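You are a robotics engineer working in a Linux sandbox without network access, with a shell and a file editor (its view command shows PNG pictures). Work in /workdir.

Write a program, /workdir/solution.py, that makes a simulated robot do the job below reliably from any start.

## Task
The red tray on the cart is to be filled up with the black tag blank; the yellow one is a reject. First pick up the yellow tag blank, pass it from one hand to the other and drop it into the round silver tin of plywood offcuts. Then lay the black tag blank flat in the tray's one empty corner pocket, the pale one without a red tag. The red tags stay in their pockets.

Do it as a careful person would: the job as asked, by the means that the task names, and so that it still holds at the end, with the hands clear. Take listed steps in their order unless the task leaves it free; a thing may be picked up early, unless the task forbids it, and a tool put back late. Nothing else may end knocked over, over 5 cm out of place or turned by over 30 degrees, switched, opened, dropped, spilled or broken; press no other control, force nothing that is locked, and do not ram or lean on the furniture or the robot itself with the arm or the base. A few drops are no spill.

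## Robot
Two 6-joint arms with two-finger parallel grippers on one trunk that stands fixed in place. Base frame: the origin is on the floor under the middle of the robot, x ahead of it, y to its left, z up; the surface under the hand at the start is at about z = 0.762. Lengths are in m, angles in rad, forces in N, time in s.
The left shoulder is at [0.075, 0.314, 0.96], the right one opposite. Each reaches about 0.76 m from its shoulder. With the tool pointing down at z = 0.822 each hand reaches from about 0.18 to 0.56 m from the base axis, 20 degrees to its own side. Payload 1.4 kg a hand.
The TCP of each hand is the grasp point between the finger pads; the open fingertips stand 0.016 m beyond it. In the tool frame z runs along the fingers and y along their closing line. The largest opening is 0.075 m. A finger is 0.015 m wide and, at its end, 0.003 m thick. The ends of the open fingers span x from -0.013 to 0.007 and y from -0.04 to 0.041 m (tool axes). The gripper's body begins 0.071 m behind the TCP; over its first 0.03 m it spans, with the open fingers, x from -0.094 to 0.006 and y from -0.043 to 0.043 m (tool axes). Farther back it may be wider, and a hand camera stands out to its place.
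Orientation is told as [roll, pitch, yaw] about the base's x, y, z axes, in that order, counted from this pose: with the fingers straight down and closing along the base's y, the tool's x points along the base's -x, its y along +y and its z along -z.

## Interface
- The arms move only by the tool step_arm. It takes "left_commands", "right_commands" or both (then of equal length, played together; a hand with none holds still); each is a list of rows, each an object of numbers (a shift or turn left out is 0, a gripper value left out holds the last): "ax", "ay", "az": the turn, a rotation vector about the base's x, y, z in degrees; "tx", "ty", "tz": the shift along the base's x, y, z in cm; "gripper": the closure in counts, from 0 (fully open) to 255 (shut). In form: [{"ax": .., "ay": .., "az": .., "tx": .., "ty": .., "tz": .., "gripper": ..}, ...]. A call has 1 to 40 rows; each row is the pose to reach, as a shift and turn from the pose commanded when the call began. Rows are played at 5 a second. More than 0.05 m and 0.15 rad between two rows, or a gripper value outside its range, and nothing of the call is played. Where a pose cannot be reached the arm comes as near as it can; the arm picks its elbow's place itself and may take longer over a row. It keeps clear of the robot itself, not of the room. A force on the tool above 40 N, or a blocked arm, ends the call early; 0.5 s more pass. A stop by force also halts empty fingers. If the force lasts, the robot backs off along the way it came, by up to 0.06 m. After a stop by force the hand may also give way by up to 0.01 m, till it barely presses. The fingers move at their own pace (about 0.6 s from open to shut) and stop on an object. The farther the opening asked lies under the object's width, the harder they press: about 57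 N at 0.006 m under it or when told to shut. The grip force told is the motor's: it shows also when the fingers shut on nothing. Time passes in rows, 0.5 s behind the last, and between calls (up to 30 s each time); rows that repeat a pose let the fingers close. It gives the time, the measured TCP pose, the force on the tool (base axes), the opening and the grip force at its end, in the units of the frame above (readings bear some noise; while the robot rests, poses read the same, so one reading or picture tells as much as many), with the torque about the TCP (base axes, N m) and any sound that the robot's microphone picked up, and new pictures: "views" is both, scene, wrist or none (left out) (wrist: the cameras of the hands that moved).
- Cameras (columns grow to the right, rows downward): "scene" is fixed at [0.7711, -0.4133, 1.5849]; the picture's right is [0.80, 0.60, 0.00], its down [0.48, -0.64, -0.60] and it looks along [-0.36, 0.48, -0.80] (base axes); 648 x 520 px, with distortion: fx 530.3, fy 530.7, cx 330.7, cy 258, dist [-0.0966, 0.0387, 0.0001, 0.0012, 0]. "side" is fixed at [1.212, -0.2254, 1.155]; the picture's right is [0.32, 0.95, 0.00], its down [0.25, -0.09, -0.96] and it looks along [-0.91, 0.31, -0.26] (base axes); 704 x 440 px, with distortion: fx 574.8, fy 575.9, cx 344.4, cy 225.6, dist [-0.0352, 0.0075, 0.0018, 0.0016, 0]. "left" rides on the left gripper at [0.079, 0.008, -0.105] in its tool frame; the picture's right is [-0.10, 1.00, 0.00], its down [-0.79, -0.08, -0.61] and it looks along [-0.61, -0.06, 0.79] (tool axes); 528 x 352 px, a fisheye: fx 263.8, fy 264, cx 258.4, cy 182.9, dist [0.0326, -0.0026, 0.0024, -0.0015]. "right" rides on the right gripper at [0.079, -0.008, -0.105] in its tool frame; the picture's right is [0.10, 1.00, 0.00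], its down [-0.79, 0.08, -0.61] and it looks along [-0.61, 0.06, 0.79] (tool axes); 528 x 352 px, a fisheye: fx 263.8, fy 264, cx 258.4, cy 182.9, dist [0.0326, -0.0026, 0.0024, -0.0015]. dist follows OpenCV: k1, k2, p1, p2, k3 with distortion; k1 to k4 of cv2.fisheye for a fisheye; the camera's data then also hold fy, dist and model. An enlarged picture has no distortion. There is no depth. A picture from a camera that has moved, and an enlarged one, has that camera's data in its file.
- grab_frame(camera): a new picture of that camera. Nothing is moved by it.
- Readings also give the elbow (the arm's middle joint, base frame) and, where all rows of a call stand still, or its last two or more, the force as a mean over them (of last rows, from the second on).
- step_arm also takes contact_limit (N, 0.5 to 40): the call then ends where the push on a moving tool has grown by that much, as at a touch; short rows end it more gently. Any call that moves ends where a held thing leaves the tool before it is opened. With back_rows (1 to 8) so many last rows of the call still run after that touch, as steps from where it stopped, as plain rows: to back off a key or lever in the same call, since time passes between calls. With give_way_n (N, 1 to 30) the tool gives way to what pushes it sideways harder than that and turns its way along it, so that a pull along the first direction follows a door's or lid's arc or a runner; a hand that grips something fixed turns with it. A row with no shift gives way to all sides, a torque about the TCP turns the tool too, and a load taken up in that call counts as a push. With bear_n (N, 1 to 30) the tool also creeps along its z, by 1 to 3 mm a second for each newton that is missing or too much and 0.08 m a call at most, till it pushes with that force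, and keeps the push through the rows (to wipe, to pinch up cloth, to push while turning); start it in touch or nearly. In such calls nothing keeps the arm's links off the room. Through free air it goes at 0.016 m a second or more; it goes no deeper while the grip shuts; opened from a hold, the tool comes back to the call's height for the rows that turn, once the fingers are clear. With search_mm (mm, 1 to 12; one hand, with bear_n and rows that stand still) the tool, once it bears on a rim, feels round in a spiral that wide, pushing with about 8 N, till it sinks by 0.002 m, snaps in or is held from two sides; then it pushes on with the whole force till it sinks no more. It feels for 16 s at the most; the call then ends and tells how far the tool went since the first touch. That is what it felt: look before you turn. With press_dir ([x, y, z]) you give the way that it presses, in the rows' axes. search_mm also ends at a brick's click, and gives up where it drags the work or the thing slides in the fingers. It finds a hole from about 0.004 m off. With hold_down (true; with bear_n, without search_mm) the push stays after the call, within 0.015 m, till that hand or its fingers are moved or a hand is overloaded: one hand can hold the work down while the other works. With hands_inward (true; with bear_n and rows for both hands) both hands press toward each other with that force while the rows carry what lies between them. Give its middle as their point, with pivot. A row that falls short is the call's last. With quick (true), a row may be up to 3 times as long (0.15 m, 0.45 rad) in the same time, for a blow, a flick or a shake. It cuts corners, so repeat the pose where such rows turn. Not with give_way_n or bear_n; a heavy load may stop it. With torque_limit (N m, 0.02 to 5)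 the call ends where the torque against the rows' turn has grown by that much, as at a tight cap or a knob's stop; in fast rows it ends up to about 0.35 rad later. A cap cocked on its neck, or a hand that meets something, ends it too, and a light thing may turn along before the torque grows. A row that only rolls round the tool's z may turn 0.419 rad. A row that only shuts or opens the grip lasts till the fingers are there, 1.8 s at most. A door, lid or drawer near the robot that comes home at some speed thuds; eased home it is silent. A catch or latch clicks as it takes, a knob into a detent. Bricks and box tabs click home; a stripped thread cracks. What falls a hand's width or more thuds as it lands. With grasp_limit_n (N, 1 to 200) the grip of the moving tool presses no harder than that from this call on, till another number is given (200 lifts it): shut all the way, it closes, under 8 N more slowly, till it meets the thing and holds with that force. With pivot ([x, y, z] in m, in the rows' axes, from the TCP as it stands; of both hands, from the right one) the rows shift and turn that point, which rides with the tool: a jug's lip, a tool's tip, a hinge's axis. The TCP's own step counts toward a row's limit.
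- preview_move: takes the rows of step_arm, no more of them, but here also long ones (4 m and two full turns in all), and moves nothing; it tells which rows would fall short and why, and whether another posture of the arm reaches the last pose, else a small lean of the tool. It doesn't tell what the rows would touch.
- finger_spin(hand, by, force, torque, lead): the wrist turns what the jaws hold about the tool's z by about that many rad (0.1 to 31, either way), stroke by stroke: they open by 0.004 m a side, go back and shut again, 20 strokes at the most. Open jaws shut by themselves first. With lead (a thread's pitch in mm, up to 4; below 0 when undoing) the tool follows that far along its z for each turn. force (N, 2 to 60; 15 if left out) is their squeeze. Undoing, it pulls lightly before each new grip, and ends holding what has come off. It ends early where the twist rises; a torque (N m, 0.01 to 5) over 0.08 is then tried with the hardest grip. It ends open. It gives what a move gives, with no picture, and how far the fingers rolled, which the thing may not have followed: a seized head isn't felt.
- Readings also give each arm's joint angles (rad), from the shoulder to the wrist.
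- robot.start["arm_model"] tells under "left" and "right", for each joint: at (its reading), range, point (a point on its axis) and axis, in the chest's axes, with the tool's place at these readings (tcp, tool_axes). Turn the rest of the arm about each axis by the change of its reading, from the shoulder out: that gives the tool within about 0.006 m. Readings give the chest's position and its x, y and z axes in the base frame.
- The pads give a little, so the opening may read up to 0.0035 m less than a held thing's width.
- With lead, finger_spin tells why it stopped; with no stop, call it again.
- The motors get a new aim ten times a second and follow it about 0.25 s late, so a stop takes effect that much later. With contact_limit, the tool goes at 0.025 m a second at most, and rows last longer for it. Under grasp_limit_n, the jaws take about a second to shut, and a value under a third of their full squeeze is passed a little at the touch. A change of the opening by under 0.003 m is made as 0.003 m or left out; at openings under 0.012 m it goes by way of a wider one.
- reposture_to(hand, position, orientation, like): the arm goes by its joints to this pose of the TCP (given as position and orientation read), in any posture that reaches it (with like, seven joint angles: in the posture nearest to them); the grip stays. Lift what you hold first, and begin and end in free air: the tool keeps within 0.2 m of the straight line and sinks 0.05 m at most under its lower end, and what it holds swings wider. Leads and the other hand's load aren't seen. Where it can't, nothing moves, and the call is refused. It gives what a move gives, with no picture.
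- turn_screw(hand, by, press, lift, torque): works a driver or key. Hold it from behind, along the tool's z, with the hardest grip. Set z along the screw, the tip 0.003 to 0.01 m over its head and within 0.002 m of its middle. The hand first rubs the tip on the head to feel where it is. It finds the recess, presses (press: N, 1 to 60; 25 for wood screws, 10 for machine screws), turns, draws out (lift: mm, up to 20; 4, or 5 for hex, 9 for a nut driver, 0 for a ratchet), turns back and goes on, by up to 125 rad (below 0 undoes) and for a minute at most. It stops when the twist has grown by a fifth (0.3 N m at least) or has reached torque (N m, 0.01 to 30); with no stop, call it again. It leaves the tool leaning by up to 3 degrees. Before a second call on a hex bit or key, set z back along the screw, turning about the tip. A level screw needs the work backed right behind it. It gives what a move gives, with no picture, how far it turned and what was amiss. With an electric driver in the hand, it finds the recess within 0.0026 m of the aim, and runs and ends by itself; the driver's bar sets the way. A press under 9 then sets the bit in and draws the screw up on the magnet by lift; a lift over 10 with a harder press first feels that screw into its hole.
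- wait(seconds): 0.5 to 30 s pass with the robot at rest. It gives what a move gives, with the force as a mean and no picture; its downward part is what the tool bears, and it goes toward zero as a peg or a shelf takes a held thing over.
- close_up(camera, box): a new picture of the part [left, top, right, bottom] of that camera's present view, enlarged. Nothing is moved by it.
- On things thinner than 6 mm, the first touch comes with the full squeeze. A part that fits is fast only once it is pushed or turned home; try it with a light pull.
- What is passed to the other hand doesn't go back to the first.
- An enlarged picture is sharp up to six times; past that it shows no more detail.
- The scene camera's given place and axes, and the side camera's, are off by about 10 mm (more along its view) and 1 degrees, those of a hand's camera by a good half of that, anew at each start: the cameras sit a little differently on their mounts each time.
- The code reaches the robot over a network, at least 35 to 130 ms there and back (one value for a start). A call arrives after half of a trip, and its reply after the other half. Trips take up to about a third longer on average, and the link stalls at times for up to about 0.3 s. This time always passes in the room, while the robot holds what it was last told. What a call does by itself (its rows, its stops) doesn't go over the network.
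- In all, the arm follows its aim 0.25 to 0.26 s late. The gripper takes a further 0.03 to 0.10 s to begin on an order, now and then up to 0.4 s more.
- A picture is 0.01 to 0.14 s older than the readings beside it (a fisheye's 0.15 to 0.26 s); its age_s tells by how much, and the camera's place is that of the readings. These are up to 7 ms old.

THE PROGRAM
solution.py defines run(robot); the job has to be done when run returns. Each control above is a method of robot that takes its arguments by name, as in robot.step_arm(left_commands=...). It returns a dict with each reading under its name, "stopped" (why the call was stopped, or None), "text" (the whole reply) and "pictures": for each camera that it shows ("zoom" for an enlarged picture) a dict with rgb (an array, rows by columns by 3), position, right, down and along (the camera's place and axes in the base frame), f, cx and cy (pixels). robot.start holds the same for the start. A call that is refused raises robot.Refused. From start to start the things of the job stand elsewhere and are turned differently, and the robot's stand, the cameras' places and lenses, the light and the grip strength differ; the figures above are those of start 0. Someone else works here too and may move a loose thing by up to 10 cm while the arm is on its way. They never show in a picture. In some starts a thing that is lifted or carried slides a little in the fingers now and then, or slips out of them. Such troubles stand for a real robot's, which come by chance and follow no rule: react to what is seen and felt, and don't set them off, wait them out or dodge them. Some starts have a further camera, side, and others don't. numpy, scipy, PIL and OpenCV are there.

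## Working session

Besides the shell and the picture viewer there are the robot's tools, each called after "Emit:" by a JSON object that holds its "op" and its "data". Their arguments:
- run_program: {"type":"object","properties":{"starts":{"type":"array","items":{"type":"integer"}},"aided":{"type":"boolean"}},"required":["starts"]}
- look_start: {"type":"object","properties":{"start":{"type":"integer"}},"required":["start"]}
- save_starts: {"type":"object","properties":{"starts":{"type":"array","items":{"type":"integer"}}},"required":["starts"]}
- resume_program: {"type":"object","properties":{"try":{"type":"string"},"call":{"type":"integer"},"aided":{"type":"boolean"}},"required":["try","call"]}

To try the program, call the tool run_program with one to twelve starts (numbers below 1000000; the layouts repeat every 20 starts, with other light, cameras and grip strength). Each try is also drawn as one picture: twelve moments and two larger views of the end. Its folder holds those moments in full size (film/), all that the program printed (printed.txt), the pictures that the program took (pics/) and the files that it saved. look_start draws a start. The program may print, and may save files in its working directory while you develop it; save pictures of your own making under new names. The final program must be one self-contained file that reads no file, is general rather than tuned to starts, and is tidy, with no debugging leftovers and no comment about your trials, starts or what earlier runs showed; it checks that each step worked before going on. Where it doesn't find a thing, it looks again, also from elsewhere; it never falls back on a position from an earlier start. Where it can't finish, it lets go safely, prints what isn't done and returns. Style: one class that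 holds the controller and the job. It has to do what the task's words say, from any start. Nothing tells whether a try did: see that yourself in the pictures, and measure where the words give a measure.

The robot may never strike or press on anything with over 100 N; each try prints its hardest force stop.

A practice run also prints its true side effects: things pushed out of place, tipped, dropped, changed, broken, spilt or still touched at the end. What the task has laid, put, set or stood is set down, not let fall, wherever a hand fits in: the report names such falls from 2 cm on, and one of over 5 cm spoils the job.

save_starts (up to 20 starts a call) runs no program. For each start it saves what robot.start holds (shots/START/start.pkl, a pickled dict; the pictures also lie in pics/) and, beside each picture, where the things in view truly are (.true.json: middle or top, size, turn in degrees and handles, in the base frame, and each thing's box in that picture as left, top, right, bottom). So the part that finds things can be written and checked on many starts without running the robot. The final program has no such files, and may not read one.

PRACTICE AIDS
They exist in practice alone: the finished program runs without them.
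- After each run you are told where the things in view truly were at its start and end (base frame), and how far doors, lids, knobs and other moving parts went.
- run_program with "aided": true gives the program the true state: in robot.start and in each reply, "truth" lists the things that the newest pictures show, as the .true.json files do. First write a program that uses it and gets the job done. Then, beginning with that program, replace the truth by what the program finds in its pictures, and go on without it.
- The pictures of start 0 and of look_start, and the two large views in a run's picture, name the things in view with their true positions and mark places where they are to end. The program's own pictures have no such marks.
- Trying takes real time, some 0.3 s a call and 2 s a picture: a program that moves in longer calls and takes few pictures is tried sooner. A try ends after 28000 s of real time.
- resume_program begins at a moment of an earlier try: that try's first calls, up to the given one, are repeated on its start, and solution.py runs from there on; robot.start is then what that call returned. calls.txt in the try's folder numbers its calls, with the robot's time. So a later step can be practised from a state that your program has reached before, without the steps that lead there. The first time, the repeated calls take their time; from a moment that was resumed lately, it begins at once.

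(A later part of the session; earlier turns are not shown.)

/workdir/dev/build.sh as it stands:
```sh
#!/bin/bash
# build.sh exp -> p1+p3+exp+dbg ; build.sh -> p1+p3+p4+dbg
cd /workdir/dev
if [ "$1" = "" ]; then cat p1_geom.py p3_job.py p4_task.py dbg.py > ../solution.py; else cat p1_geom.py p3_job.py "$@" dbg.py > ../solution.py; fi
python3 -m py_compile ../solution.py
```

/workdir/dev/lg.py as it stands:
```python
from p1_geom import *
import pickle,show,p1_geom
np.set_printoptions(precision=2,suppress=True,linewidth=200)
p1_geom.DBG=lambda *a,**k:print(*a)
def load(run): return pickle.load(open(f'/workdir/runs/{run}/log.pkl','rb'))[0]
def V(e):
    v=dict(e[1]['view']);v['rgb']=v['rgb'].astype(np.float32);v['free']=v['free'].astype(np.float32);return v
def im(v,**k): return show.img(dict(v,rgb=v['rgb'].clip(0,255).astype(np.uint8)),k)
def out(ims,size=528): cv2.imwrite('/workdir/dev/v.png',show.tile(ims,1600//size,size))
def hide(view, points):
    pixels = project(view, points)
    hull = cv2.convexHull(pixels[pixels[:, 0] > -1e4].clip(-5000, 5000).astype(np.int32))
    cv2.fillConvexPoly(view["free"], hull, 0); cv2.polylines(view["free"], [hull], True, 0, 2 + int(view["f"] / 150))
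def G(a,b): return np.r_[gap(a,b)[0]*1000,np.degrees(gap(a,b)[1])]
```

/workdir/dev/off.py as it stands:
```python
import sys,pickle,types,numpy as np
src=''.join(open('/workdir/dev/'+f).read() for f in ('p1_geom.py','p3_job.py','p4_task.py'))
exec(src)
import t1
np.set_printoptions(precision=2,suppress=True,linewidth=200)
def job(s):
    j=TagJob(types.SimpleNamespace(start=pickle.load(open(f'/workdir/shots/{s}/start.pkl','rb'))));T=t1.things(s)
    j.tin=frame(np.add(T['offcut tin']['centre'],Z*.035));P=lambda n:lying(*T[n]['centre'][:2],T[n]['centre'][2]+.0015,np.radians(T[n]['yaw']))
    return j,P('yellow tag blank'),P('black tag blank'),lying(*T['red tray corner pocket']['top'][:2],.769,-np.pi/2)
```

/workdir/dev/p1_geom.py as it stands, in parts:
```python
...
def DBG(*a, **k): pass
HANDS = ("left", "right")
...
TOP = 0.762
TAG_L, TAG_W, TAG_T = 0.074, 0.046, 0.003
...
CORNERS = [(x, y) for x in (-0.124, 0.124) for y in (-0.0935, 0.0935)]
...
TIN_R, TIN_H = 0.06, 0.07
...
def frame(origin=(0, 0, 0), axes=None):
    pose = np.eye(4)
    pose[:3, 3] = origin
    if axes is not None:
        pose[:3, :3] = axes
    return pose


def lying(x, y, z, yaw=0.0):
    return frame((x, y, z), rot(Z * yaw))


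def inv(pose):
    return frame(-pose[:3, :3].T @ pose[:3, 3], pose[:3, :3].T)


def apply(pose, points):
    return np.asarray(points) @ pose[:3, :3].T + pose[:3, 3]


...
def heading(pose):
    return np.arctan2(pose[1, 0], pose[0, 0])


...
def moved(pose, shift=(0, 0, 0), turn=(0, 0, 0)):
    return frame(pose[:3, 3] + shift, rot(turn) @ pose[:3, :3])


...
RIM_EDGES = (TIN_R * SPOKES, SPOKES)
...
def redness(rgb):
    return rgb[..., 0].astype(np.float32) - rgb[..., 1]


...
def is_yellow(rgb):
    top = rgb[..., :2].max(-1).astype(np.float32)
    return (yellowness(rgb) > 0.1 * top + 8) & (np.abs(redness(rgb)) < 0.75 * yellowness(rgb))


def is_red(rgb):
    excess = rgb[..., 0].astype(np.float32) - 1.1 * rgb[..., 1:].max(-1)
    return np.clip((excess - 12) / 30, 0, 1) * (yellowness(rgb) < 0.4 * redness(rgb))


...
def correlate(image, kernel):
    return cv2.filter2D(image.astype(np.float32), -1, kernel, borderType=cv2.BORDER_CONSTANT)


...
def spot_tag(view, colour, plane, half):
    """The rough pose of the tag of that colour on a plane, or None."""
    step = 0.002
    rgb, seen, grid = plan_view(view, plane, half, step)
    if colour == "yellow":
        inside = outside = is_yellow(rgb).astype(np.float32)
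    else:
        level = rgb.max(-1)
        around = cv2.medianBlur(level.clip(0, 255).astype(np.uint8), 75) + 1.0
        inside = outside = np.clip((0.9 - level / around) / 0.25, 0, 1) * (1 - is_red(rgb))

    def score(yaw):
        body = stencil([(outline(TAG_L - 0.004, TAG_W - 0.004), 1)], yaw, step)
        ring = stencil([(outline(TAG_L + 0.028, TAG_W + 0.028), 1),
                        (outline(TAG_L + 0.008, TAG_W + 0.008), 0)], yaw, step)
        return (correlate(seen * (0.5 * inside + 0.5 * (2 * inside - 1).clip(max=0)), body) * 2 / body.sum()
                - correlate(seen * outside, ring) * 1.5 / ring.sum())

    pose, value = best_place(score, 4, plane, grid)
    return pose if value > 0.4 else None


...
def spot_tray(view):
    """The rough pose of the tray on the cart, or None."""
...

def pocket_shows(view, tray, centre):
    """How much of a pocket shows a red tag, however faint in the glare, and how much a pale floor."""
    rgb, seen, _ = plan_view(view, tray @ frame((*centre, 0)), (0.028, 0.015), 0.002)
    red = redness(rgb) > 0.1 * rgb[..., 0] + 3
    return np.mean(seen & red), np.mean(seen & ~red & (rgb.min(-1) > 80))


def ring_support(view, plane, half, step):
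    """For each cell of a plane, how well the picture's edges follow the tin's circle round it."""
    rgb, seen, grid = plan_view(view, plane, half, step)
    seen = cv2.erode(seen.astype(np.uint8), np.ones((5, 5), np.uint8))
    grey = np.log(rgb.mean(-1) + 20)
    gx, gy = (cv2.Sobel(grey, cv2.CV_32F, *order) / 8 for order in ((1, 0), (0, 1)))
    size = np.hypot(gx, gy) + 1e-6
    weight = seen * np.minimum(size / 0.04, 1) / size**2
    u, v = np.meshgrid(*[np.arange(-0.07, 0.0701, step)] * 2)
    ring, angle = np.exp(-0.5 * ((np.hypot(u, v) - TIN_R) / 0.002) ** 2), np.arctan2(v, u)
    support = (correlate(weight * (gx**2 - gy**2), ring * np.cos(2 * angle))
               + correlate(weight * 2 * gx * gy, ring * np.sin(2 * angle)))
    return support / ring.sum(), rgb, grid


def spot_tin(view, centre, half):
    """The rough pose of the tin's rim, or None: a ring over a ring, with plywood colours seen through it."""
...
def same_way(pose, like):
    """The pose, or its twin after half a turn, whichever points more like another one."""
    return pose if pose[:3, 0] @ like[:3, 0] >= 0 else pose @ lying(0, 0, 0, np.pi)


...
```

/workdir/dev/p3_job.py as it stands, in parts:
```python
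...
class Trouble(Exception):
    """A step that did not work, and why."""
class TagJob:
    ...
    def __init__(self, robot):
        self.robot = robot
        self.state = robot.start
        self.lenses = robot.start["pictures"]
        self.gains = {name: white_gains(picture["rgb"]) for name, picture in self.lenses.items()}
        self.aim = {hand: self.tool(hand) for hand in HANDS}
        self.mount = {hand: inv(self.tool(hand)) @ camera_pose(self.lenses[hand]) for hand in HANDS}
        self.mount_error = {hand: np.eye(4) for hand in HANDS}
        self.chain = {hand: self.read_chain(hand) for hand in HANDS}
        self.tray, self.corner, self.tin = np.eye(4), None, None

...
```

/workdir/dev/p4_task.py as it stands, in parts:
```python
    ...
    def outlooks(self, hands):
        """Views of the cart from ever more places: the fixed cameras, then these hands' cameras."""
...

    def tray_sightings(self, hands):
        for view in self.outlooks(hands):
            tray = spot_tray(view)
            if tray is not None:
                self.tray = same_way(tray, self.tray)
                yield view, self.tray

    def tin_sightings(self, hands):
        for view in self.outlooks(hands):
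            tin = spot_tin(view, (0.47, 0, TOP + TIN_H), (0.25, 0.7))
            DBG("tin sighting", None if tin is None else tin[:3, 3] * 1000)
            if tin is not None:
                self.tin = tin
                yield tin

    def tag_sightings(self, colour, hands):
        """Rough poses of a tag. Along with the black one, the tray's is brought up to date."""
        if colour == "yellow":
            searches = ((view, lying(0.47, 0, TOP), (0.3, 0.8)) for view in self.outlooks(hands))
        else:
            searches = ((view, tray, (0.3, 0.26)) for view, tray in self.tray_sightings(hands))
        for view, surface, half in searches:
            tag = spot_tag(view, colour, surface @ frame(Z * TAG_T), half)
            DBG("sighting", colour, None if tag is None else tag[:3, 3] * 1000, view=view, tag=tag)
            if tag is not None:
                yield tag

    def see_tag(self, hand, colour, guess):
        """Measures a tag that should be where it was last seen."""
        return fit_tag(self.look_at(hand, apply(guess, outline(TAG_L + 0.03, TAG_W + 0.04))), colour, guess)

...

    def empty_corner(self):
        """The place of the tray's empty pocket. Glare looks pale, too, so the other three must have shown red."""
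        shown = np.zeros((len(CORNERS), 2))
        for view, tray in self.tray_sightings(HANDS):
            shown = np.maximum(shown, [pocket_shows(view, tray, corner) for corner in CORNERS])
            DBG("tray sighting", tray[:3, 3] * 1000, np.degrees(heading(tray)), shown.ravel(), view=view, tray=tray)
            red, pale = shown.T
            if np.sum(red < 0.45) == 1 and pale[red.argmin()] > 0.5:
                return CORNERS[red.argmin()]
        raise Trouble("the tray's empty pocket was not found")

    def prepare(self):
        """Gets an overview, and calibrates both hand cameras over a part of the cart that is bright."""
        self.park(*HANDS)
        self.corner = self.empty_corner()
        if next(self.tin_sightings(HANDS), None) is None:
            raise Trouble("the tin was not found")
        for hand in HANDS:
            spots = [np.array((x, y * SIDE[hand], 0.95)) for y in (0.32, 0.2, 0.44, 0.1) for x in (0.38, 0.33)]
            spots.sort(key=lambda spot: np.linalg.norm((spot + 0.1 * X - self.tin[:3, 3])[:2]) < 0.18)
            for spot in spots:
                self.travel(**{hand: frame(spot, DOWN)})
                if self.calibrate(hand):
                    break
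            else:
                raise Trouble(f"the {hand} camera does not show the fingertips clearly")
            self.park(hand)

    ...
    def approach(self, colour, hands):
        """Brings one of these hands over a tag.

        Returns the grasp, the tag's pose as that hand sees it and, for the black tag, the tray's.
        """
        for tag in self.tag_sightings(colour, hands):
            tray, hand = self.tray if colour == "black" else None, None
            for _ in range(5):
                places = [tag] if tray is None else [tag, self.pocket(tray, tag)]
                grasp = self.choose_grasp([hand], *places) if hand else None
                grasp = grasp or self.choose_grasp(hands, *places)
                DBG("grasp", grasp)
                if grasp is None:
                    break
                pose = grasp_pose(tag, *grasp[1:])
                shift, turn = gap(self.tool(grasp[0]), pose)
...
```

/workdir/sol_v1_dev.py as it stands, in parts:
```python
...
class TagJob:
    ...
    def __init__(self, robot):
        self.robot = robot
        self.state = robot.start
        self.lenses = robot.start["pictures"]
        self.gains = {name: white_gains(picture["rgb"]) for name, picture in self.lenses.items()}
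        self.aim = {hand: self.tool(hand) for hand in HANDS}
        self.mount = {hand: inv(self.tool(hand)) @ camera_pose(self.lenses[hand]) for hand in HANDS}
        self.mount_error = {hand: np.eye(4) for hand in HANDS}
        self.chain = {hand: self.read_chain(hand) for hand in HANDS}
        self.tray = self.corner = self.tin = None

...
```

Emit:
{"op": "run_program", "data": {"starts": [27,37,39,30]}}

```text
start 27: the program ran to its end; ended at 45 s after 21 calls; force stops 0; side effects: none; picture: runs/015_start27/film.png
truly, at the start (base frame, m): yellow tag blank middle [0.485, 0.493, 0.764], turned 158.0 degrees; offcut tin middle [0.466, -0.268, 0.797], turned -6.0 degrees; black tag blank middle [0.45, 0.139, 0.771], turned -90.0 degrees; red tray corner pocket top [0.427, 0.015, 0.766], turned -90.0 degrees; red tag blank middle [0.427, 0.18, 0.768], turned -90.0 degrees; red tag blank middle [0.427, 0.263, 0.768], turned -90.0 degrees; red tag blank middle [0.427, 0.098, 0.768], turned -90.0 degrees; red tag blank middle [0.482, 0.18, 0.768], turned -90.0 degrees; red tag blank middle [0.482, 0.263, 0.768], turned -90.0 degrees; red tag blank middle [0.482, 0.098, 0.768], turned -90.0 degrees; red tag blank middle [0.482, 0.015, 0.768], turned -90.0 degrees; red tray middle [0.52, 0.139, 0.765], turned -90.0 degrees; red tag blank middle [0.559, 0.18, 0.768], turned -90.0 degrees; plywood offcut middle [0.437, -0.285, 0.769], turned -60.0 degrees; red tag blank middle [0.559, 0.263, 0.768], turned -90.0 degrees; red tag blank middle [0.559, 0.098, 0.768], turned -90.0 degrees
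truly, at the end (base frame, m): yellow tag blank middle [0.485, 0.493, 0.764], turned 158.0 degrees; offcut tin middle [0.466, -0.268, 0.797], turned -6.0 degrees; black tag blank middle [0.45, 0.139, 0.771], turned -90.0 degrees; red tray corner pocket top [0.427, 0.015, 0.766], turned -90.0 degrees; red tag blank middle [0.427, 0.263, 0.768], turned -90.0 degrees; plywood offcut middle [0.437, -0.285, 0.769], turned -60.0 degrees; plywood offcut middle [0.473, -0.301, 0.769], turned 12.0 degrees; red tag blank middle [0.482, 0.263, 0.768], turned -90.0 degrees
[44|7] outlook
['scene', 'right', 'left', 'side']

start 37: the program ran to its end; ended at 44 s after 22 calls; force stops 0; side effects: none; picture: runs/015_start37/film.png
truly, at the start (base frame, m): yellow tag blank middle [0.528, 0.517, 0.764], turned -115.0 degrees; offcut tin middle [0.427, -0.136, 0.797], turned 159.0 degrees; black tag blank middle [0.5, 0.284, 0.771], turned -90.0 degrees; red tray corner pocket top [0.476, 0.16, 0.766], turned -90.0 degrees; plywood offcut middle [0.406, -0.163, 0.769], turned -39.0 degrees; plywood offcut middle [0.395, -0.124, 0.769], turned -111.0 degrees; plywood offcut middle [0.46, -0.127, 0.769], turned 105.0 degrees; plywood offcut middle [0.429, -0.102, 0.769], turned 177.0 degrees; red tag blank middle [0.477, 0.408, 0.768], turned -90.0 degrees; stop box plug middle [0.334, -0.035, 0.592], turned -90.0 degrees; red tag blank middle [0.476, 0.325, 0.768], turned -90.0 degrees; red tag blank middle [0.531, 0.408, 0.768], turned -90.0 degrees
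truly, at the end (base frame, m): yellow tag blank middle [0.528, 0.517, 0.764], turned -115.0 degrees; offcut tin middle [0.427, -0.136, 0.797], turned 159.0 degrees; black tag blank middle [0.5, 0.284, 0.771], turned -90.0 degrees; red tray corner pocket top [0.476, 0.16, 0.766], turned -90.0 degrees; red tag blank middle [0.477, 0.408, 0.768], turned -90.0 degrees; red tag blank middle [0.476, 0.325, 0.768], turned -90.0 degrees; red tag blank middle [0.531, 0.408, 0.768], turned -90.0 degrees
[44|7] outlook
['scene', 'right', 'left', 'side']

start 39: the program ran to its end; ended at 44 s after 21 calls; force stops 0; side effects: none; picture: runs/015_start39/film.png
truly, at the start (base frame, m): yellow tag blank middle [0.55, 0.246, 0.764], turned 139.0 degrees; offcut tin middle [0.484, -0.294, 0.797], turned 86.0 degrees; black tag blank middle [0.55, -0.015, 0.771], turned -90.0 degrees; red tray corner pocket top [0.526, -0.139, 0.766], turned -90.0 degrees; plywood offcut middle [0.452, -0.281, 0.769], turned -112.0 degrees; plywood offcut middle [0.486, -0.26, 0.769], turned 176.0 degrees; plywood offcut middle [0.462, -0.32, 0.769], turned -40.0 degrees; red tag blank middle [0.526, -0.056, 0.768], turned -90.0 degrees; plywood offcut middle [0.517, -0.286, 0.769], turned 104.0 degrees; plywood offcut middle [0.502, -0.323, 0.769], turned 32.0 degrees; red tag blank middle [0.581, -0.139, 0.768], turned -90.0 degrees; red tag blank middle [0.527, 0.026, 0.768], turned -90.0 degrees; red tag blank middle [0.581, -0.056, 0.768], turned -90.0 degrees; red tag blank middle [0.582, 0.026, 0.768], turned -90.0 degrees; red tag blank middle [0.527, 0.109, 0.768], turned -90.0 degrees; red tray middle [0.62, -0.015, 0.765], turned -90.0 degrees
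truly, at the end (base frame, m): yellow tag blank middle [0.55, 0.246, 0.764], turned 139.0 degrees; offcut tin middle [0.484, -0.294, 0.797], turned 86.0 degrees; black tag blank middle [0.55, -0.015, 0.771], turned -90.0 degrees; red tray corner pocket top [0.526, -0.139, 0.766], turned -90.0 degrees; plywood offcut middle [0.462, -0.32, 0.769], turned -40.0 degrees; plywood offcut middle [0.452, -0.281, 0.769], turned -112.0 degrees; plywood offcut middle [0.502, -0.323, 0.769], turned 32.0 degrees
[44|7] outlook
['scene', 'right', 'left', 'side']

start 30: the program ran to its end; ended at 43 s after 21 calls; force stops 0; side effects: none; picture: runs/015_start30/film.png
truly, at the start (base frame, m): yellow tag blank middle [0.416, 0.2, 0.764], turned 104.0 degrees; offcut tin middle [0.475, -0.454, 0.797], turned 12.0 degrees; black tag blank middle [0.45, -0.112, 0.771], turned -90.0 degrees; red tray corner pocket top [0.426, -0.236, 0.766], turned -90.0 degrees; red tag blank middle [0.426, -0.153, 0.768], turned -90.0 degrees; red tag blank middle [0.481, -0.236, 0.768], turned -90.0 degrees; red tag blank middle [0.481, -0.153, 0.768], turned -90.0 degrees; red tag blank middle [0.426, -0.071, 0.768], turned -90.0 degrees; plywood offcut middle [0.444, -0.44, 0.769], turned -114.0 degrees; plywood offcut middle [0.479, -0.42, 0.769], turned 174.0 degrees; red tag blank middle [0.558, -0.236, 0.768], turned -90.0 degrees; red tag blank middle [0.481, -0.071, 0.768], turned -90.0 degrees; red tray middle [0.52, -0.112, 0.765], turned -90.0 degrees; plywood offcut middle [0.452, -0.479, 0.769], turned -42.0 degrees; red tag blank middle [0.558, -0.153, 0.768], turned -90.0 degrees; plywood offcut middle [0.508, -0.447, 0.769], turned 102.0 degrees
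truly, at the end (base frame, m): yellow tag blank middle [0.416, 0.2, 0.764], turned 104.0 degrees; offcut tin middle [0.475, -0.454, 0.797], turned 12.0 degrees; black tag blank middle [0.45, -0.112, 0.771], turned -90.0 degrees; red tray corner pocket top [0.426, -0.236, 0.766], turned -90.0 degrees; plywood offcut middle [0.444, -0.44, 0.769], turned -114.0 degrees; plywood offcut middle [0.452, -0.479, 0.769], turned -42.0 degrees; plywood offcut middle [0.479, -0.42, 0.769], turned 174.0 degrees; plywood offcut middle [0.492, -0.484, 0.769], turned 30.0 degrees; plywood offcut middle [0.508, -0.447, 0.769], turned 102.0 degrees
[43|7] outlook
['scene', 'right', 'left', 'side']
```

```bash
cd /workdir/dev; cat > t7.py <<'E'
from lg import *
import off
p1_geom.DBG=lambda *a,**k:None
ims=[]
for s in (27,37,39,30):
    L=load(f'015_start{s}');j,y,b,p=off.job(s%20)
    print(s,L[0][1]['view']['position'],L[1][1]['view']['position'])
    for i,e in enumerate(L):
        v=V(e);line=f' {i}';k={}
        tray=spot_tray(v)
        D=lambda a,b:str(((a[:2,3]-b[:2,3])*1000).round().astype(int))
        if tray is not None:
            tray=same_way(tray,lying(0,0,0,np.pi/2));k['tray']=tray
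            line+=f' tray {D(tray,moved(p,(.094,.124,0)))} {np.degrees(heading(tray))-90:.0f} '
            line+=' '.join('%d%d'%tuple(min(9,int(x*10)) for x in pocket_shows(v,tray,cc)) for cc in [(-.124,.0935),(-.124,-.0935),(.124,-.0935),(.124,.0935)])
            t=spot_tag(v,'black',tray@frame(Z*TAG_T),(0.3,0.26))
            if t is not None: line+=' black '+D(t,b)
        t=spot_tag(v,'yellow',lying(0.47, 0, TOP+TAG_T), (0.3, 0.8));k['tag']=t
        if t is not None: line+=' yellow '+D(t,y)
        t=spot_tin(v, (0.47, 0, TOP + TIN_H), (0.25, 0.7))
        if t is not None: line+=' tin '+D(t,j.tin);k['points']=apply(t,RIM_EDGES[0])
        print(line);ims.append(cv2.resize(im(v,**k),(400,280),interpolation=cv2.INTER_AREA))
cv2.imwrite('v.png',np.vstack([np.hstack(ims[i:i+4]) for i in range(0,16,4)]))
E
python3 t7.py
```

```text
27 [1.07 0.28 1.51] [0.85 0.85 1.15]
 0 tray [-3 -3] 0 09 90 90 90 black [-3 -7] yellow [-1  1] tin [ -8 -16]
 1 tray [-9  9] 0 18 90 90 90 black [-1 13] yellow [-5  3]
 2 tray [ 45 -18] 0 72 90 90 90 black [15 -8] yellow [17  7]
 3 tray [ -3 -12] -3 09 90 90 00 black [ 1 -9] tin [-20  -6]
 4 tray [ 30 -12] 12 90 90 00 90 yellow [ -5 -25]
 5 tray [-6 -9] -3 09 20 90 90 black [-4 -9] yellow [ 25 -13] tin [-20   2]
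 6 tray [ 6 12] 0 17 90 40 90 black [ 4 16] yellow [17 19]
 7 tray [  3 -12] -3 09 90 90 00 black [  64 -306] tin [-8 -6]
37 [ 1.08 -0.24  1.44] [-0.33  0.69  1.17]
 0 tray [-14  -4] 0 09 90 90 90 black [-12  -4] yellow [-14   1] tin [-13 -12]
 1 tray [ 13 -19] 0 09 90 90 90 black [  9 -15] yellow [  8 -15]
 2 tray [49 41] 84 90 80 90 72 black [35  4] yellow [26 17]
 3 tray [61 17] -3 36 90 90 00 tin [17  6]
 4 tray [  7 -16] 6 09 90 90 90 black [  6 -13] yellow [-18 -27] tin [ 53 -56]
 5 tray [49 68] -9 81 90 90 90 black [37 34] yellow [58 61] tin [5 6]
 6 tray [31 17] 0 09 40 90 90 black [33 17] yellow [32 27]
 7 tray [64  8] 0 63 90 90 00 black [ -22 -276] tin [23  6]
39 [ 0.75 -0.5   1.56] [ 1.22 -0.15  1.25]
 0 tray [ 5 -5] 0 09 90 90 90 black [ 9 -3] yellow [ 8 -6] tin [32 -8]
 1 tray [-10 -11] 0 09 00 90 90 black [-8 -9] yellow [ -6 -12] tin [-18  -6]
 2 tray [ 35 -29] 3 18 90 00 90 black [38 -6] yellow [24  4]
 3 tray [-28 -29] 6 27 00 90 90 black [  -5 -313] yellow [-44 -56] tin [-8 -4]
 4 tray [26 -5] 3 09 00 90 90 black [ 29 -17] yellow [  4 -10]
 5 tray [-4 -5] 3 09 90 00 90 black [-4 -5] yellow [-22 -16] tin [10 -8]
 6 tray [32 13] 3 09 90 20 90 black [30 15] yellow [22 10]
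 7 tray [-37 -56] 3 02 60 90 90 black [  -4 -276] tin [-26 -16]
30 [ 0.72 -0.72  1.54] [ 1.19 -0.2   1.31]
 0 tray [-12  11] 0 09 90 90 90 black [-10  13] yellow [-14  28] tin [-11   4]
 1 tray [ 9 -4] 0 09 90 90 90 black [11 -4] yellow [12 -4] tin [ 7 -2]
 2 tray [ 42 -19] 6 00 90 90 90 black [ 26 -44] yellow [ 10 -16]
 3 tray [24 11] -3 18 90 90 90 black [23  1] yellow [50 22] tin [-7  2]
 4 tray [ 9 -7] 3 27 90 40 90 black [ 10 -23] yellow [-4 -8]
 5 tray [3 8] -6 09 50 10 90 yellow [30 32]
 6 tray [ 72 -34] 3 00 90 90 90 black [ 376 -210] yellow [ 24 -22]
 7 tray [30 -4] -3 09 70 90 90 black [30 -8] tin [  7 -12]
```

View /workdir/dev/v.png

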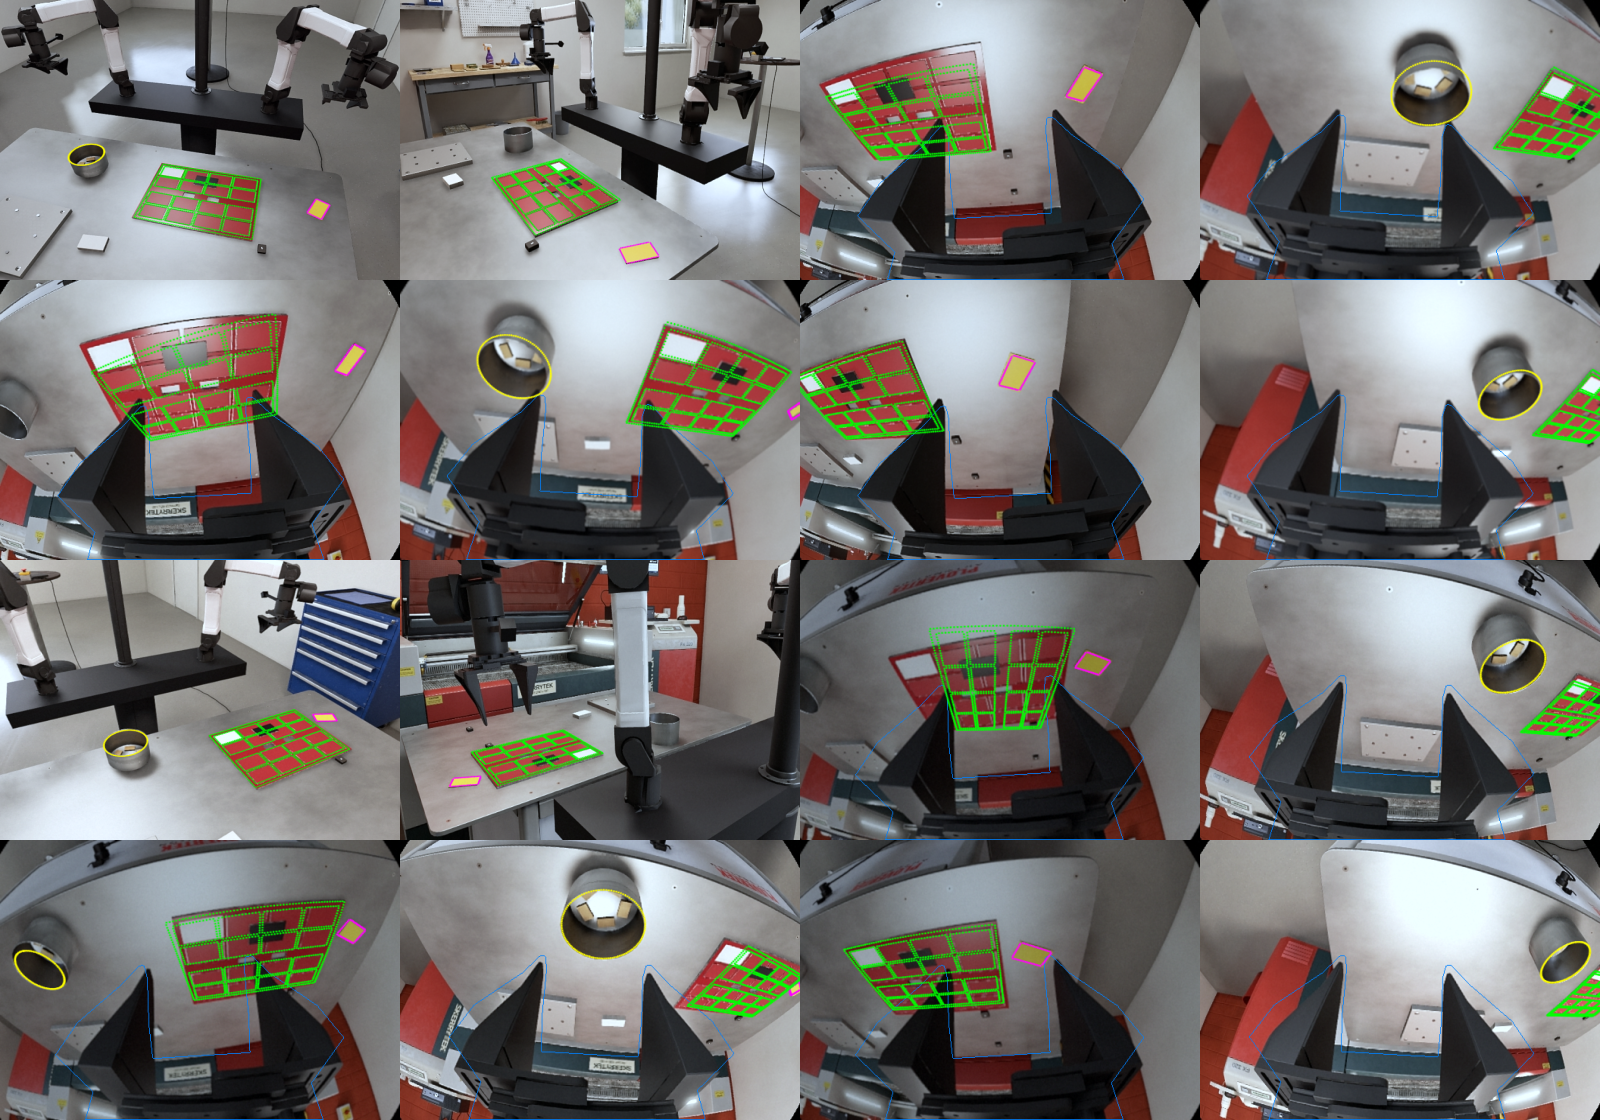

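```bash
cd /workdir/dev; cat > ed.py <<'E'
def sub(f,old,new):
    s=open(f).read();assert s.count(old)==1,(f,old,s.count(old));open(f,'w').write(s.replace(old,new))
def between(f,a,b,new):
    s=open(f).read();i=s.index(a);k=s.index(b,i);open(f,'w').write(s[:i]+new+s[k:])
P1,P3,P4='p1_geom.py','p3_job.py','p4_task.py'
E
python3 - <<'E'
from ed import *
between(P1,'def pocket_shows','def ring_support','')
sub(P1,'''    """The rough pose of the tag of that colour on a plane, or None."""''','''    """The rough pose on a plane of the yellow or black tag, or of the pale pocket; else None."""''')
sub(P1,'''        inside = outside = is_yellow(rgb).astype(np.float32)
    else:
''','''        inside = outside = is_yellow(rgb).astype(np.float32)
    elif colour == "pale":
        tint = redness(rgb) / (rgb[..., 0] + 20)        # a red tag keeps some of it even in glare
        inside, outside = np.clip((0.12 - tint) / 0.1, 0, 1) * (rgb.min(-1) > 70), tint < 0.1
    else:
''')
between(P4,'    def tray_sightings','    def tin_sightings','''    def tray_sightings(self, hands):
        for view in self.outlooks(hands):
            tray = spot_tray(view)
            if tray is not None:
                yield view, tray if self.tray is None else same_way(tray, self.tray)

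''')
between(P4,'    def tag_sightings','    def see_tag','''    def tag_sightings(self, colour, hands):
        """Rough poses of a tag and, along with the black one, of the tray."""
        if colour == "yellow":
            searches = ((view, None, lying(0.47, 0, TOP), (0.3, 0.8)) for view in self.outlooks(hands))
        else:
            searches = ((view, tray, tray, (0.3, 0.26)) for view, tray in self.tray_sightings(hands))
        for view, tray, surface, half in searches:
            tag = spot_tag(view, colour, surface @ frame(Z * TAG_T), half)
            DBG("sighting", colour, None if tag is None else tag[:3, 3] * 1000, view=view, tag=tag)
            if tag is not None:
                yield tag, tray

''')
between(P4,'    def empty_corner','    def prepare','''    def find_pocket(self):
        """Finds the tray, and which of its corners is the empty one."""
        self.tray = next(self.tray_sightings(HANDS), (None, None))[1]
        if self.tray is None:
            raise Trouble("the tray was not found")
        for view in self.outlooks(HANDS):
            patch = spot_tag(view, "pale", self.tray, (0.24, 0.2))
            DBG("pocket sighting", self.tray[:3, 3] * 1000, None if patch is None else patch[:3, 3] * 1000, view=view, tray=self.tray, tag=patch)
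            for corner in CORNERS if patch is not None else ():
                if np.linalg.norm((inv(self.tray) @ patch)[:2, 3] - corner) < 0.07:
                    self.corner = corner
                    return
        raise Trouble("the tray's empty pocket was not found")

''')
sub(P4,'        self.corner = self.empty_corner()\n','        self.find_pocket()\n')
sub(P4,'''        for tag in self.tag_sightings(colour, hands):
            tray, hand = self.tray if colour == "black" else None, None
''','''        for tag, tray in self.tag_sightings(colour, hands):
            hand = None
''')
sub(P3,'self.tray, self.corner, self.tin = np.eye(4), None, None','self.tray = self.corner = self.tin = None')
E
./build.sh; cat > t7.py <<'E'
from lg import *
import off
p1_geom.DBG=lambda *a,**k:None
bp=p1_geom.best_place;last=[0]
def bp2(*a):
    r=bp(*a);last[0]=r[1];return r
p1_geom.best_place=bp2
D=lambda a,b:str(((a[:2,3]-b[:2,3])*1000).round().astype(int))
def test(s,views,p):
    tray=spot_tray(views[0]);line=str(s)
    for v in views:
        t=spot_tag(v,'pale',tray,(0.24,0.2));line+=f' | {last[0]:.2f}'+('' if t is None else D(t,p))
    print(line)
for s in range(20):
    j,y,b,p=off.job(s);test(s,[j.view(c,j.lenses[c]) for c in ('scene','side','left','right')],p)
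for s in (27,37,39,30):
    test(s,[V(e) for e in load(f'015_start{s}')],off.job(s%20)[3])
test(17,[V(load('014_start17')[0])],off.job(17)[3])
E
python3 t7.py
```

```text
0 | 0.99[3 0] | 0.91[-7 -2] | 0.57[-29  46] | 0.96[23 -4]
1 | 0.99[-20  -3] | 0.88[2 1] | 0.99[ 10 -13] | 0.37
2 | 0.93[  8 -13] | 0.81[-2 37] | 1.00[ 6 -1] | 0.51[146 317]
3 | 0.94[-10 -18] | 0.90[-12 -20] | 0.50[-84 322] | 0.46[ -84 -116]
4 | 0.94[-12  11] | 0.96[0 1] | 0.98[ 26 -13] | 0.75[252  -1]
5 | 0.94[20  2] | 0.70[ 18 -26] | 1.00[ 16 -10] | 0.68[ 68 334]
6 | 0.93[-8  9] | 0.66[-6  7] | 0.80[2 7] | 0.41[242 -83]
7 | 0.95[-6 -9] | 0.97[-2 -7] | 0.87[48 99] | 0.87[ 8 -7]
8 | 0.93[-11  21] | 0.78[-1 -1] | 0.75[-27  19] | 0.99[-5  3]
9 | 0.97[ 4 -4] | 0.99[-14   4] | 0.98[-4 -8] | 0.97[14  0]
10 | 0.65[  2 -15] | 0.99[-2 -3] | 0.96[ 28 -55] | 0.71[112 331]
11 | 1.00[-3  1] | 1.00[-21 -33] | 1.00[ 23 -23] | 0.71[ 49 143]
12 | 0.90[4 0] | 0.57[2 2] | 0.74[-46  20] | 0.60[274 -80]
13 | 1.00[  9 -36] | 0.87[-1 -6] | 0.92[-19 -24] | 0.47[283 290]
14 | 0.95[-4  6] | 0.90[ 4 -6] | 0.67[-36   4] | 0.99[44 30]
15 | 0.98[15  1] | 0.98[ 15 -13] | 1.00[ -3 -13] | 1.00[ 7 13]
16 | 0.88[ 2 -5] | 0.67[30 13] | 0.87[-2  5] | 0.55[ 80 319]
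17 | 0.98[8 3] | 0.83[-12  19] | 0.63[-66 265] | 0.75[18 19]
18 | 0.88[19 -1] | 0.92[-15  -7] | 0.85[1 7] | 0.61[-19 -95]
19 | 0.99[  2 -14] | 0.73[38  2] | 0.93[48 10] | 0.94[-10   2]
27 | 0.99[-5 -9] | 0.81[ 1 17] | 1.00[ 15 -11] | 0.92[-1 -5] | 1.00[ 11 -29] | 0.88[-5 -5] | 0.81[ 1 25] | 0.87[ 3 -3]
37 | 1.00[-12  -6] | 0.95[ 12 -16] | 1.00[40  0] | 1.00[34 24] | 0.99[ 18 -10] | 1.00[26 22] | 0.98[36 18] | 0.56[258 -84]
39 | 0.94[9 1] | 0.87[-9 -5] | 0.99[ 43 -13] | 0.74[-17  -9] | 1.00[ 41 -27] | 0.98[ 5 -1] | 0.86[33 17] | 0.64[101 -95]
30 | 0.99[-10  11] | 0.94[12 -1] | 0.37 | 0.63[14  3] | 1.00[ 16 -39] | 0.87[ 26 131] | 0.43[-76 353] | 0.99[22 -7]
17 | 0.36
```

```bash
cd /workdir/dev; python3 - <<'E'
from ed import *
between(P1,'    if colour == "yellow":\n        inside = outside','    def score(yaw)','''    if colour == "yellow":
        inside = outside = seen * is_yellow(rgb)
    elif colour == "pale":
        tint = redness(rgb) / (rgb[..., 0] + 20)        # a red tag keeps some of it even in glare
        inside, outside = np.clip((0.1 - tint) / 0.1, 0, 1) * (rgb.min(-1) > 70), ~seen | (tint < 0.1)
    else:
        level = rgb.max(-1)
        around = cv2.medianBlur(level.clip(0, 255).astype(np.uint8), 75) + 1.0
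        inside = outside = seen * np.clip((0.9 - level / around) / 0.25, 0, 1) * (1 - is_red(rgb))

''')
sub(P1,'''        return (correlate(seen * (0.5 * inside + 0.5 * (2 * inside - 1).clip(max=0)), body) * 2 / body.sum()
                - correlate(seen * outside, ring) * 1.5 / ring.sum())
''','''        return (correlate(seen * (inside + np.minimum(2.0 * inside - 1, 0)), body) / body.sum()
                - correlate(outside, ring) * 1.5 / ring.sum())
''')
E
./build.sh; python3 t7.py
```

```text
0 | 0.97[3 0] | 0.82[-7 -2] | 0.53[-81 214] | 0.94[23 -4]
1 | 0.98[-20  -3] | 0.80[2 1] | 0.99[ 10 -13] | 0.37
2 | 0.91[  8 -13] | 0.77[-2 37] | 1.00[ 6 -1] | 0.37
3 | 0.91[-10 -18] | 0.85[-10 -20] | 0.38 | 0.28
4 | 0.90[-12  11] | 0.93[0 1] | 0.96[ 26 -13] | 0.42[256  75]
5 | 0.92[20  2] | 0.64[ 20 -26] | 0.99[ 14 -10] | 0.43[ 26 336]
6 | 0.91[-8  9] | 0.54[-4  9] | 0.66[2 7] | 0.38
7 | 0.90[-6 -9] | 0.95[-2 -7] | 0.75[48 99] | 0.84[ 8 -7]
8 | 0.88[-11  21] | 0.65[-1 -1] | 0.73[-27  19] | 0.81[-5  3]
9 | 0.94[ 4 -4] | 0.96[-14   4] | 0.96[-4 -8] | 0.96[14  0]
10 | 0.63[  2 -17] | 0.98[-2 -3] | 0.92[ 28 -55] | 0.52[274  47]
11 | 1.00[-3  1] | 0.99[-21 -33] | 1.00[ 23 -23] | 0.49[267 -79]
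12 | 0.83[4 2] | 0.45[2 2] | 0.50[-70 336] | 0.56[268 -82]
13 | 0.98[  9 -36] | 0.80[ 1 -8] | 0.86[-19 -24] | 0.16
14 | 0.93[-4  6] | 0.86[ 4 -6] | 0.61[-36   6] | 0.96[44 30]
15 | 0.96[15  1] | 0.96[ 15 -15] | 0.99[ -3 -13] | 0.99[ 7 13]
16 | 0.84[ 2 -5] | 0.59[30 11] | 0.49[-2  5] | 0.50[-20   1]
17 | 0.97[8 3] | 0.73[-12  19] | 0.50[-64 337] | 0.30
18 | 0.85[19 -1] | 0.88[-15  -7] | 0.80[1 7] | 0.34
19 | 0.97[  2 -14] | 0.68[38  2] | 0.88[48 10] | 0.91[-10   2]
27 | 0.97[-5 -9] | 0.74[ 1 17] | 0.99[ 15 -11] | 0.90[-1 -5] | 1.00[ 11 -29] | 0.87[-5 -5] | 0.55[271  53] | 0.43[ 5 -3]
37 | 1.00[-12  -6] | 0.92[ 12 -16] | 1.00[40  0] | 0.99[34 24] | 0.98[ 18 -10] | 1.00[26 22] | 0.97[36 18] | 0.39
39 | 0.93[9 1] | 0.83[-9 -5] | 0.99[ 43 -13] | 0.71[-17  -9] | 1.00[ 41 -27] | 0.96[ 5 -1] | 0.55[ 63 339] | 0.41[-91 -15]
30 | 0.98[-10  11] | 0.91[12 -1] | 0.35 | 0.62[14  3] | 0.99[ 16 -37] | 0.82[ 26 131] | 0.33 | 0.98[22 -7]
17 | 0.35
```

```bash
cd /workdir/dev; python3 - <<'E'
from ed import *
sub(P1,'''                - correlate(outside, ring) * 1.5 / ring.sum())''','''                + 1.5 * (correlate(1.0 - outside, ring) / ring.sum() - 1))''')
E
./build.sh; python3 t7.py | awk '{print}' | cut -c1-170
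```

```text
0 | 0.97[3 0] | 0.82[-7 -2] | 0.52[-29  46] | 0.94[23 -4]
1 | 0.98[-20  -3] | 0.80[2 1] | 0.99[ 10 -13] | 0.22
2 | 0.91[  8 -13] | 0.77[-2 37] | 1.00[ 6 -1] | 0.29
3 | 0.91[-10 -18] | 0.85[-10 -20] | 0.18 | -0.04
4 | 0.90[-12  11] | 0.93[0 1] | 0.96[ 26 -13] | -0.12
5 | 0.92[20  2] | 0.64[ 20 -26] | 0.99[ 14 -10] | 0.40
6 | 0.91[-8  9] | 0.54[-4  9] | 0.66[2 7] | 0.28
7 | 0.90[-6 -9] | 0.95[-2 -7] | 0.75[48 99] | 0.84[ 8 -7]
8 | 0.88[-11  21] | 0.65[-1 -1] | 0.73[-27  19] | 0.81[-5  3]
9 | 0.94[ 4 -4] | 0.96[-14   4] | 0.96[-4 -8] | 0.96[14  0]
10 | 0.63[  2 -17] | 0.98[-2 -3] | 0.92[ 28 -55] | 0.42[16  9]
11 | 1.00[-3  1] | 0.99[-21 -33] | 1.00[ 23 -23] | 0.30
12 | 0.83[4 2] | 0.45[2 2] | 0.27 | 0.42[28 14]
13 | 0.98[  9 -36] | 0.80[ 1 -8] | 0.86[-19 -24] | -0.12
14 | 0.93[-4  6] | 0.86[ 4 -6] | 0.61[-36   6] | 0.96[44 30]
15 | 0.96[15  1] | 0.96[ 15 -15] | 0.99[ -3 -13] | 0.99[ 7 13]
16 | 0.84[ 2 -5] | 0.59[30 11] | 0.49[-2  5] | 0.50[-20   1]
17 | 0.97[8 3] | 0.73[-12  19] | 0.02 | 0.17
18 | 0.85[19 -1] | 0.88[-15  -7] | 0.80[1 7] | -0.17
19 | 0.97[  2 -14] | 0.68[38  2] | 0.88[48 10] | 0.91[-10   2]
27 | 0.97[-5 -9] | 0.74[ 1 17] | 0.99[ 15 -11] | 0.90[-1 -5] | 1.00[ 11 -29] | 0.87[-5 -5] | 0.50[ 3 29] | 0.43[ 5 -3]
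37 | 1.00[-12  -6] | 0.92[ 12 -16] | 1.00[40  0] | 0.99[34 24] | 0.98[ 18 -10] | 1.00[26 22] | 0.97[36 18] | -0.10
39 | 0.93[9 1] | 0.83[-9 -5] | 0.99[ 43 -13] | 0.71[-17  -9] | 1.00[ 41 -27] | 0.96[ 5 -1] | 0.53[33 21] | 0.15
30 | 0.98[-10  11] | 0.91[12 -1] | 0.03 | 0.62[14  3] | 0.99[ 16 -37] | 0.82[ 26 131] | -0.01 | 0.98[22 -7]
17 | 0.05
```

```bash
cd /workdir/dev; cp p1_geom.py /tmp/p1_old.py; python3 - <<'E'
from ed import *
between(P1,'    if colour == "yellow":\n        inside = outside','    def score(yaw)','''    tint = redness(rgb) / (rgb[..., 0] + 20)        # a red tag keeps some of it even in glare
    neutral, level = np.clip(1 - 10 * tint, 0, 1), rgb.max(-1)
    if colour == "yellow":
        inside = outside = seen * is_yellow(rgb)
    elif colour == "pale":
        inside, outside = neutral * (level > 75), ~seen | (neutral > 0)
    else:
        shade = level / (cv2.medianBlur(level.clip(0, 255).astype(np.uint8), 75) + 1.0)
        dark = np.clip((0.9 - shade) / 0.25, 0, 1) * (1 - is_red(rgb))
        shining = neutral * (shade < 1) * (cv2.blur(neutral, (60, 60)) < 0.48)
        inside = outside = seen * np.maximum(dark, shining)

''')
E
./build.sh; cat > t8.py <<'E'
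from lg import *
import off,glob,importlib.util
sp=importlib.util.spec_from_file_location('old','/tmp/p1_old.py');old=importlib.util.module_from_spec(sp);sp.loader.exec_module(old)
p1_geom.DBG=lambda *a,**k:None
last=[0]
for m in (p1_geom,old):
    def mk(bp):
        def bp2(*a):
            r=bp(*a);last[0]=r[1];return r
        return bp2
    m.best_place=mk(m.best_place)
D=lambda a,b:'' if a is None or np.linalg.norm((a-b)[:2,3])<.06 else '!'+str(((a[:2,3]-b[:2,3])*1000).round().astype(int))
def test(s,views,b,half=(.3,.26)):
    line=str(s)
    for v in views:
        line+=' |'
        for m in (old,p1_geom):
            t=m.spot_tag(v,'black',moved(b,(.02,-.01,0)),half);line+=f' {last[0]:.2f}'+D(t,b)
    print(line)
for s in range(20):
    j,y,b,p=off.job(s);test(s,[j.view(c,j.lenses[c]) for c in ('scene','side','left','right')],b)
for s in (27,37,39,30):
    test(s,[V(e) for e in load(f'015_start{s}')],off.job(s%20)[2])
for d in sorted(glob.glob('/workdir/runs/01[2-4]*')):
    run=d.split('/')[-1];L=load(run)
    i=[i for i,e in enumerate(L) if e[0][:2]==('  tag','black')]
    test(run,[V(L[i[0]])],L[i[0]][1]['tag'],0.18)
E
python3 t8.py
```

```text
0 | 0.96 0.96 | 0.95 0.95 | 0.66 0.66 | 0.51 0.54
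1 | 0.89 0.89 | 0.48![-80  -2] 0.92 | 0.47![-100  230] 0.94 | 0.70 0.70
2 | 0.98 0.98 | 0.75 0.75 | 0.71 0.71 | 0.78 0.78
3 | 0.88 0.88 | 0.97 0.97 | 0.90 0.90 | 0.45![ -48 -260] 0.44![ -48 -260]
4 | 0.92 0.92 | 0.96 0.96 | 0.37 0.37 | 0.52![  42 -206] 0.52![  42 -206]
5 | 0.93 0.93 | 0.82 0.82 | 0.43 0.56 | 0.62 0.62
6 | 0.93 0.93 | 0.64 0.64 | 0.26 0.57 | 0.59 0.59
7 | 0.95 0.95 | 0.93 0.93 | 0.67 0.90 | 0.34 0.38
8 | 0.98 0.98 | 0.92 0.92 | 0.90 0.90 | 0.01 0.01
9 | 0.84 0.84 | 1.00 1.00 | 0.78 0.78 | 0.81 0.82
10 | 0.99 0.99 | 0.94 0.94 | 0.94 0.94 | 0.35 0.35
11 | 0.95 0.95 | 1.00 1.00 | 0.94 0.94 | 0.91 0.91
12 | 0.75 0.75 | 0.98 0.98 | 0.46 0.46 | 0.06 0.06
13 | 0.96 0.96 | 0.92 0.92 | 0.37 0.37 | 0.29 0.29
14 | 0.98 0.98 | 0.94 0.94 | 0.55 0.55 | 0.26 0.37
15 | 0.97 0.97 | 0.99 0.99 | 0.24 0.91 | 0.24 0.24
16 | 0.92 0.92 | 0.78 0.78 | 0.78 0.79 | 0.69 0.69
17 | 0.95 0.95 | 0.89 0.89 | 0.26 0.26 | 0.06 0.06
18 | 0.99 0.99 | 0.98 0.98 | 0.58 0.90 | 0.40 0.33
19 | 0.89 0.89 | 0.92 0.92 | 0.66 0.66 | 0.38 0.38
27 | 0.99 0.99 | 0.88 0.88 | 1.00 1.00 | 0.78 0.78 | 0.29 0.98 | 0.86 0.86 | 0.89 0.89 | 0.00 0.00
37 | 0.88 0.88 | 0.89 0.89 | 1.00 1.00 | 0.41 0.47 | 0.96 0.96 | 0.99 0.99 | 1.00 1.00 | 0.30 0.30
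39 | 0.90 0.90 | 0.97 0.97 | 0.95 0.95 | 0.52 0.52 | 0.71 0.71 | 0.84 0.84 | 0.82 0.82 | 0.42![ -52 -214] 0.41![ -52 -214]
30 | 0.96 0.96 | 0.95 0.95 | 0.81 0.83 | 0.99 0.99 | 0.99 0.99 | 0.40 0.97 | 0.00 0.00 | 0.96 0.96
012_start1 | 1.00 1.00
012_start6 | 0.99 0.99
013_start0 | 0.96 0.96
013_start19 | 0.99 0.99
013_start7 | 0.99 0.99
014_start17 | 1.00 1.00
014_start2 | 0.99 0.99
014_start4 | 0.99 0.99
014_start5 | 1.00 1.00
014_start8 | 0.99 0.99
014_start9 | 0.99 0.99
```

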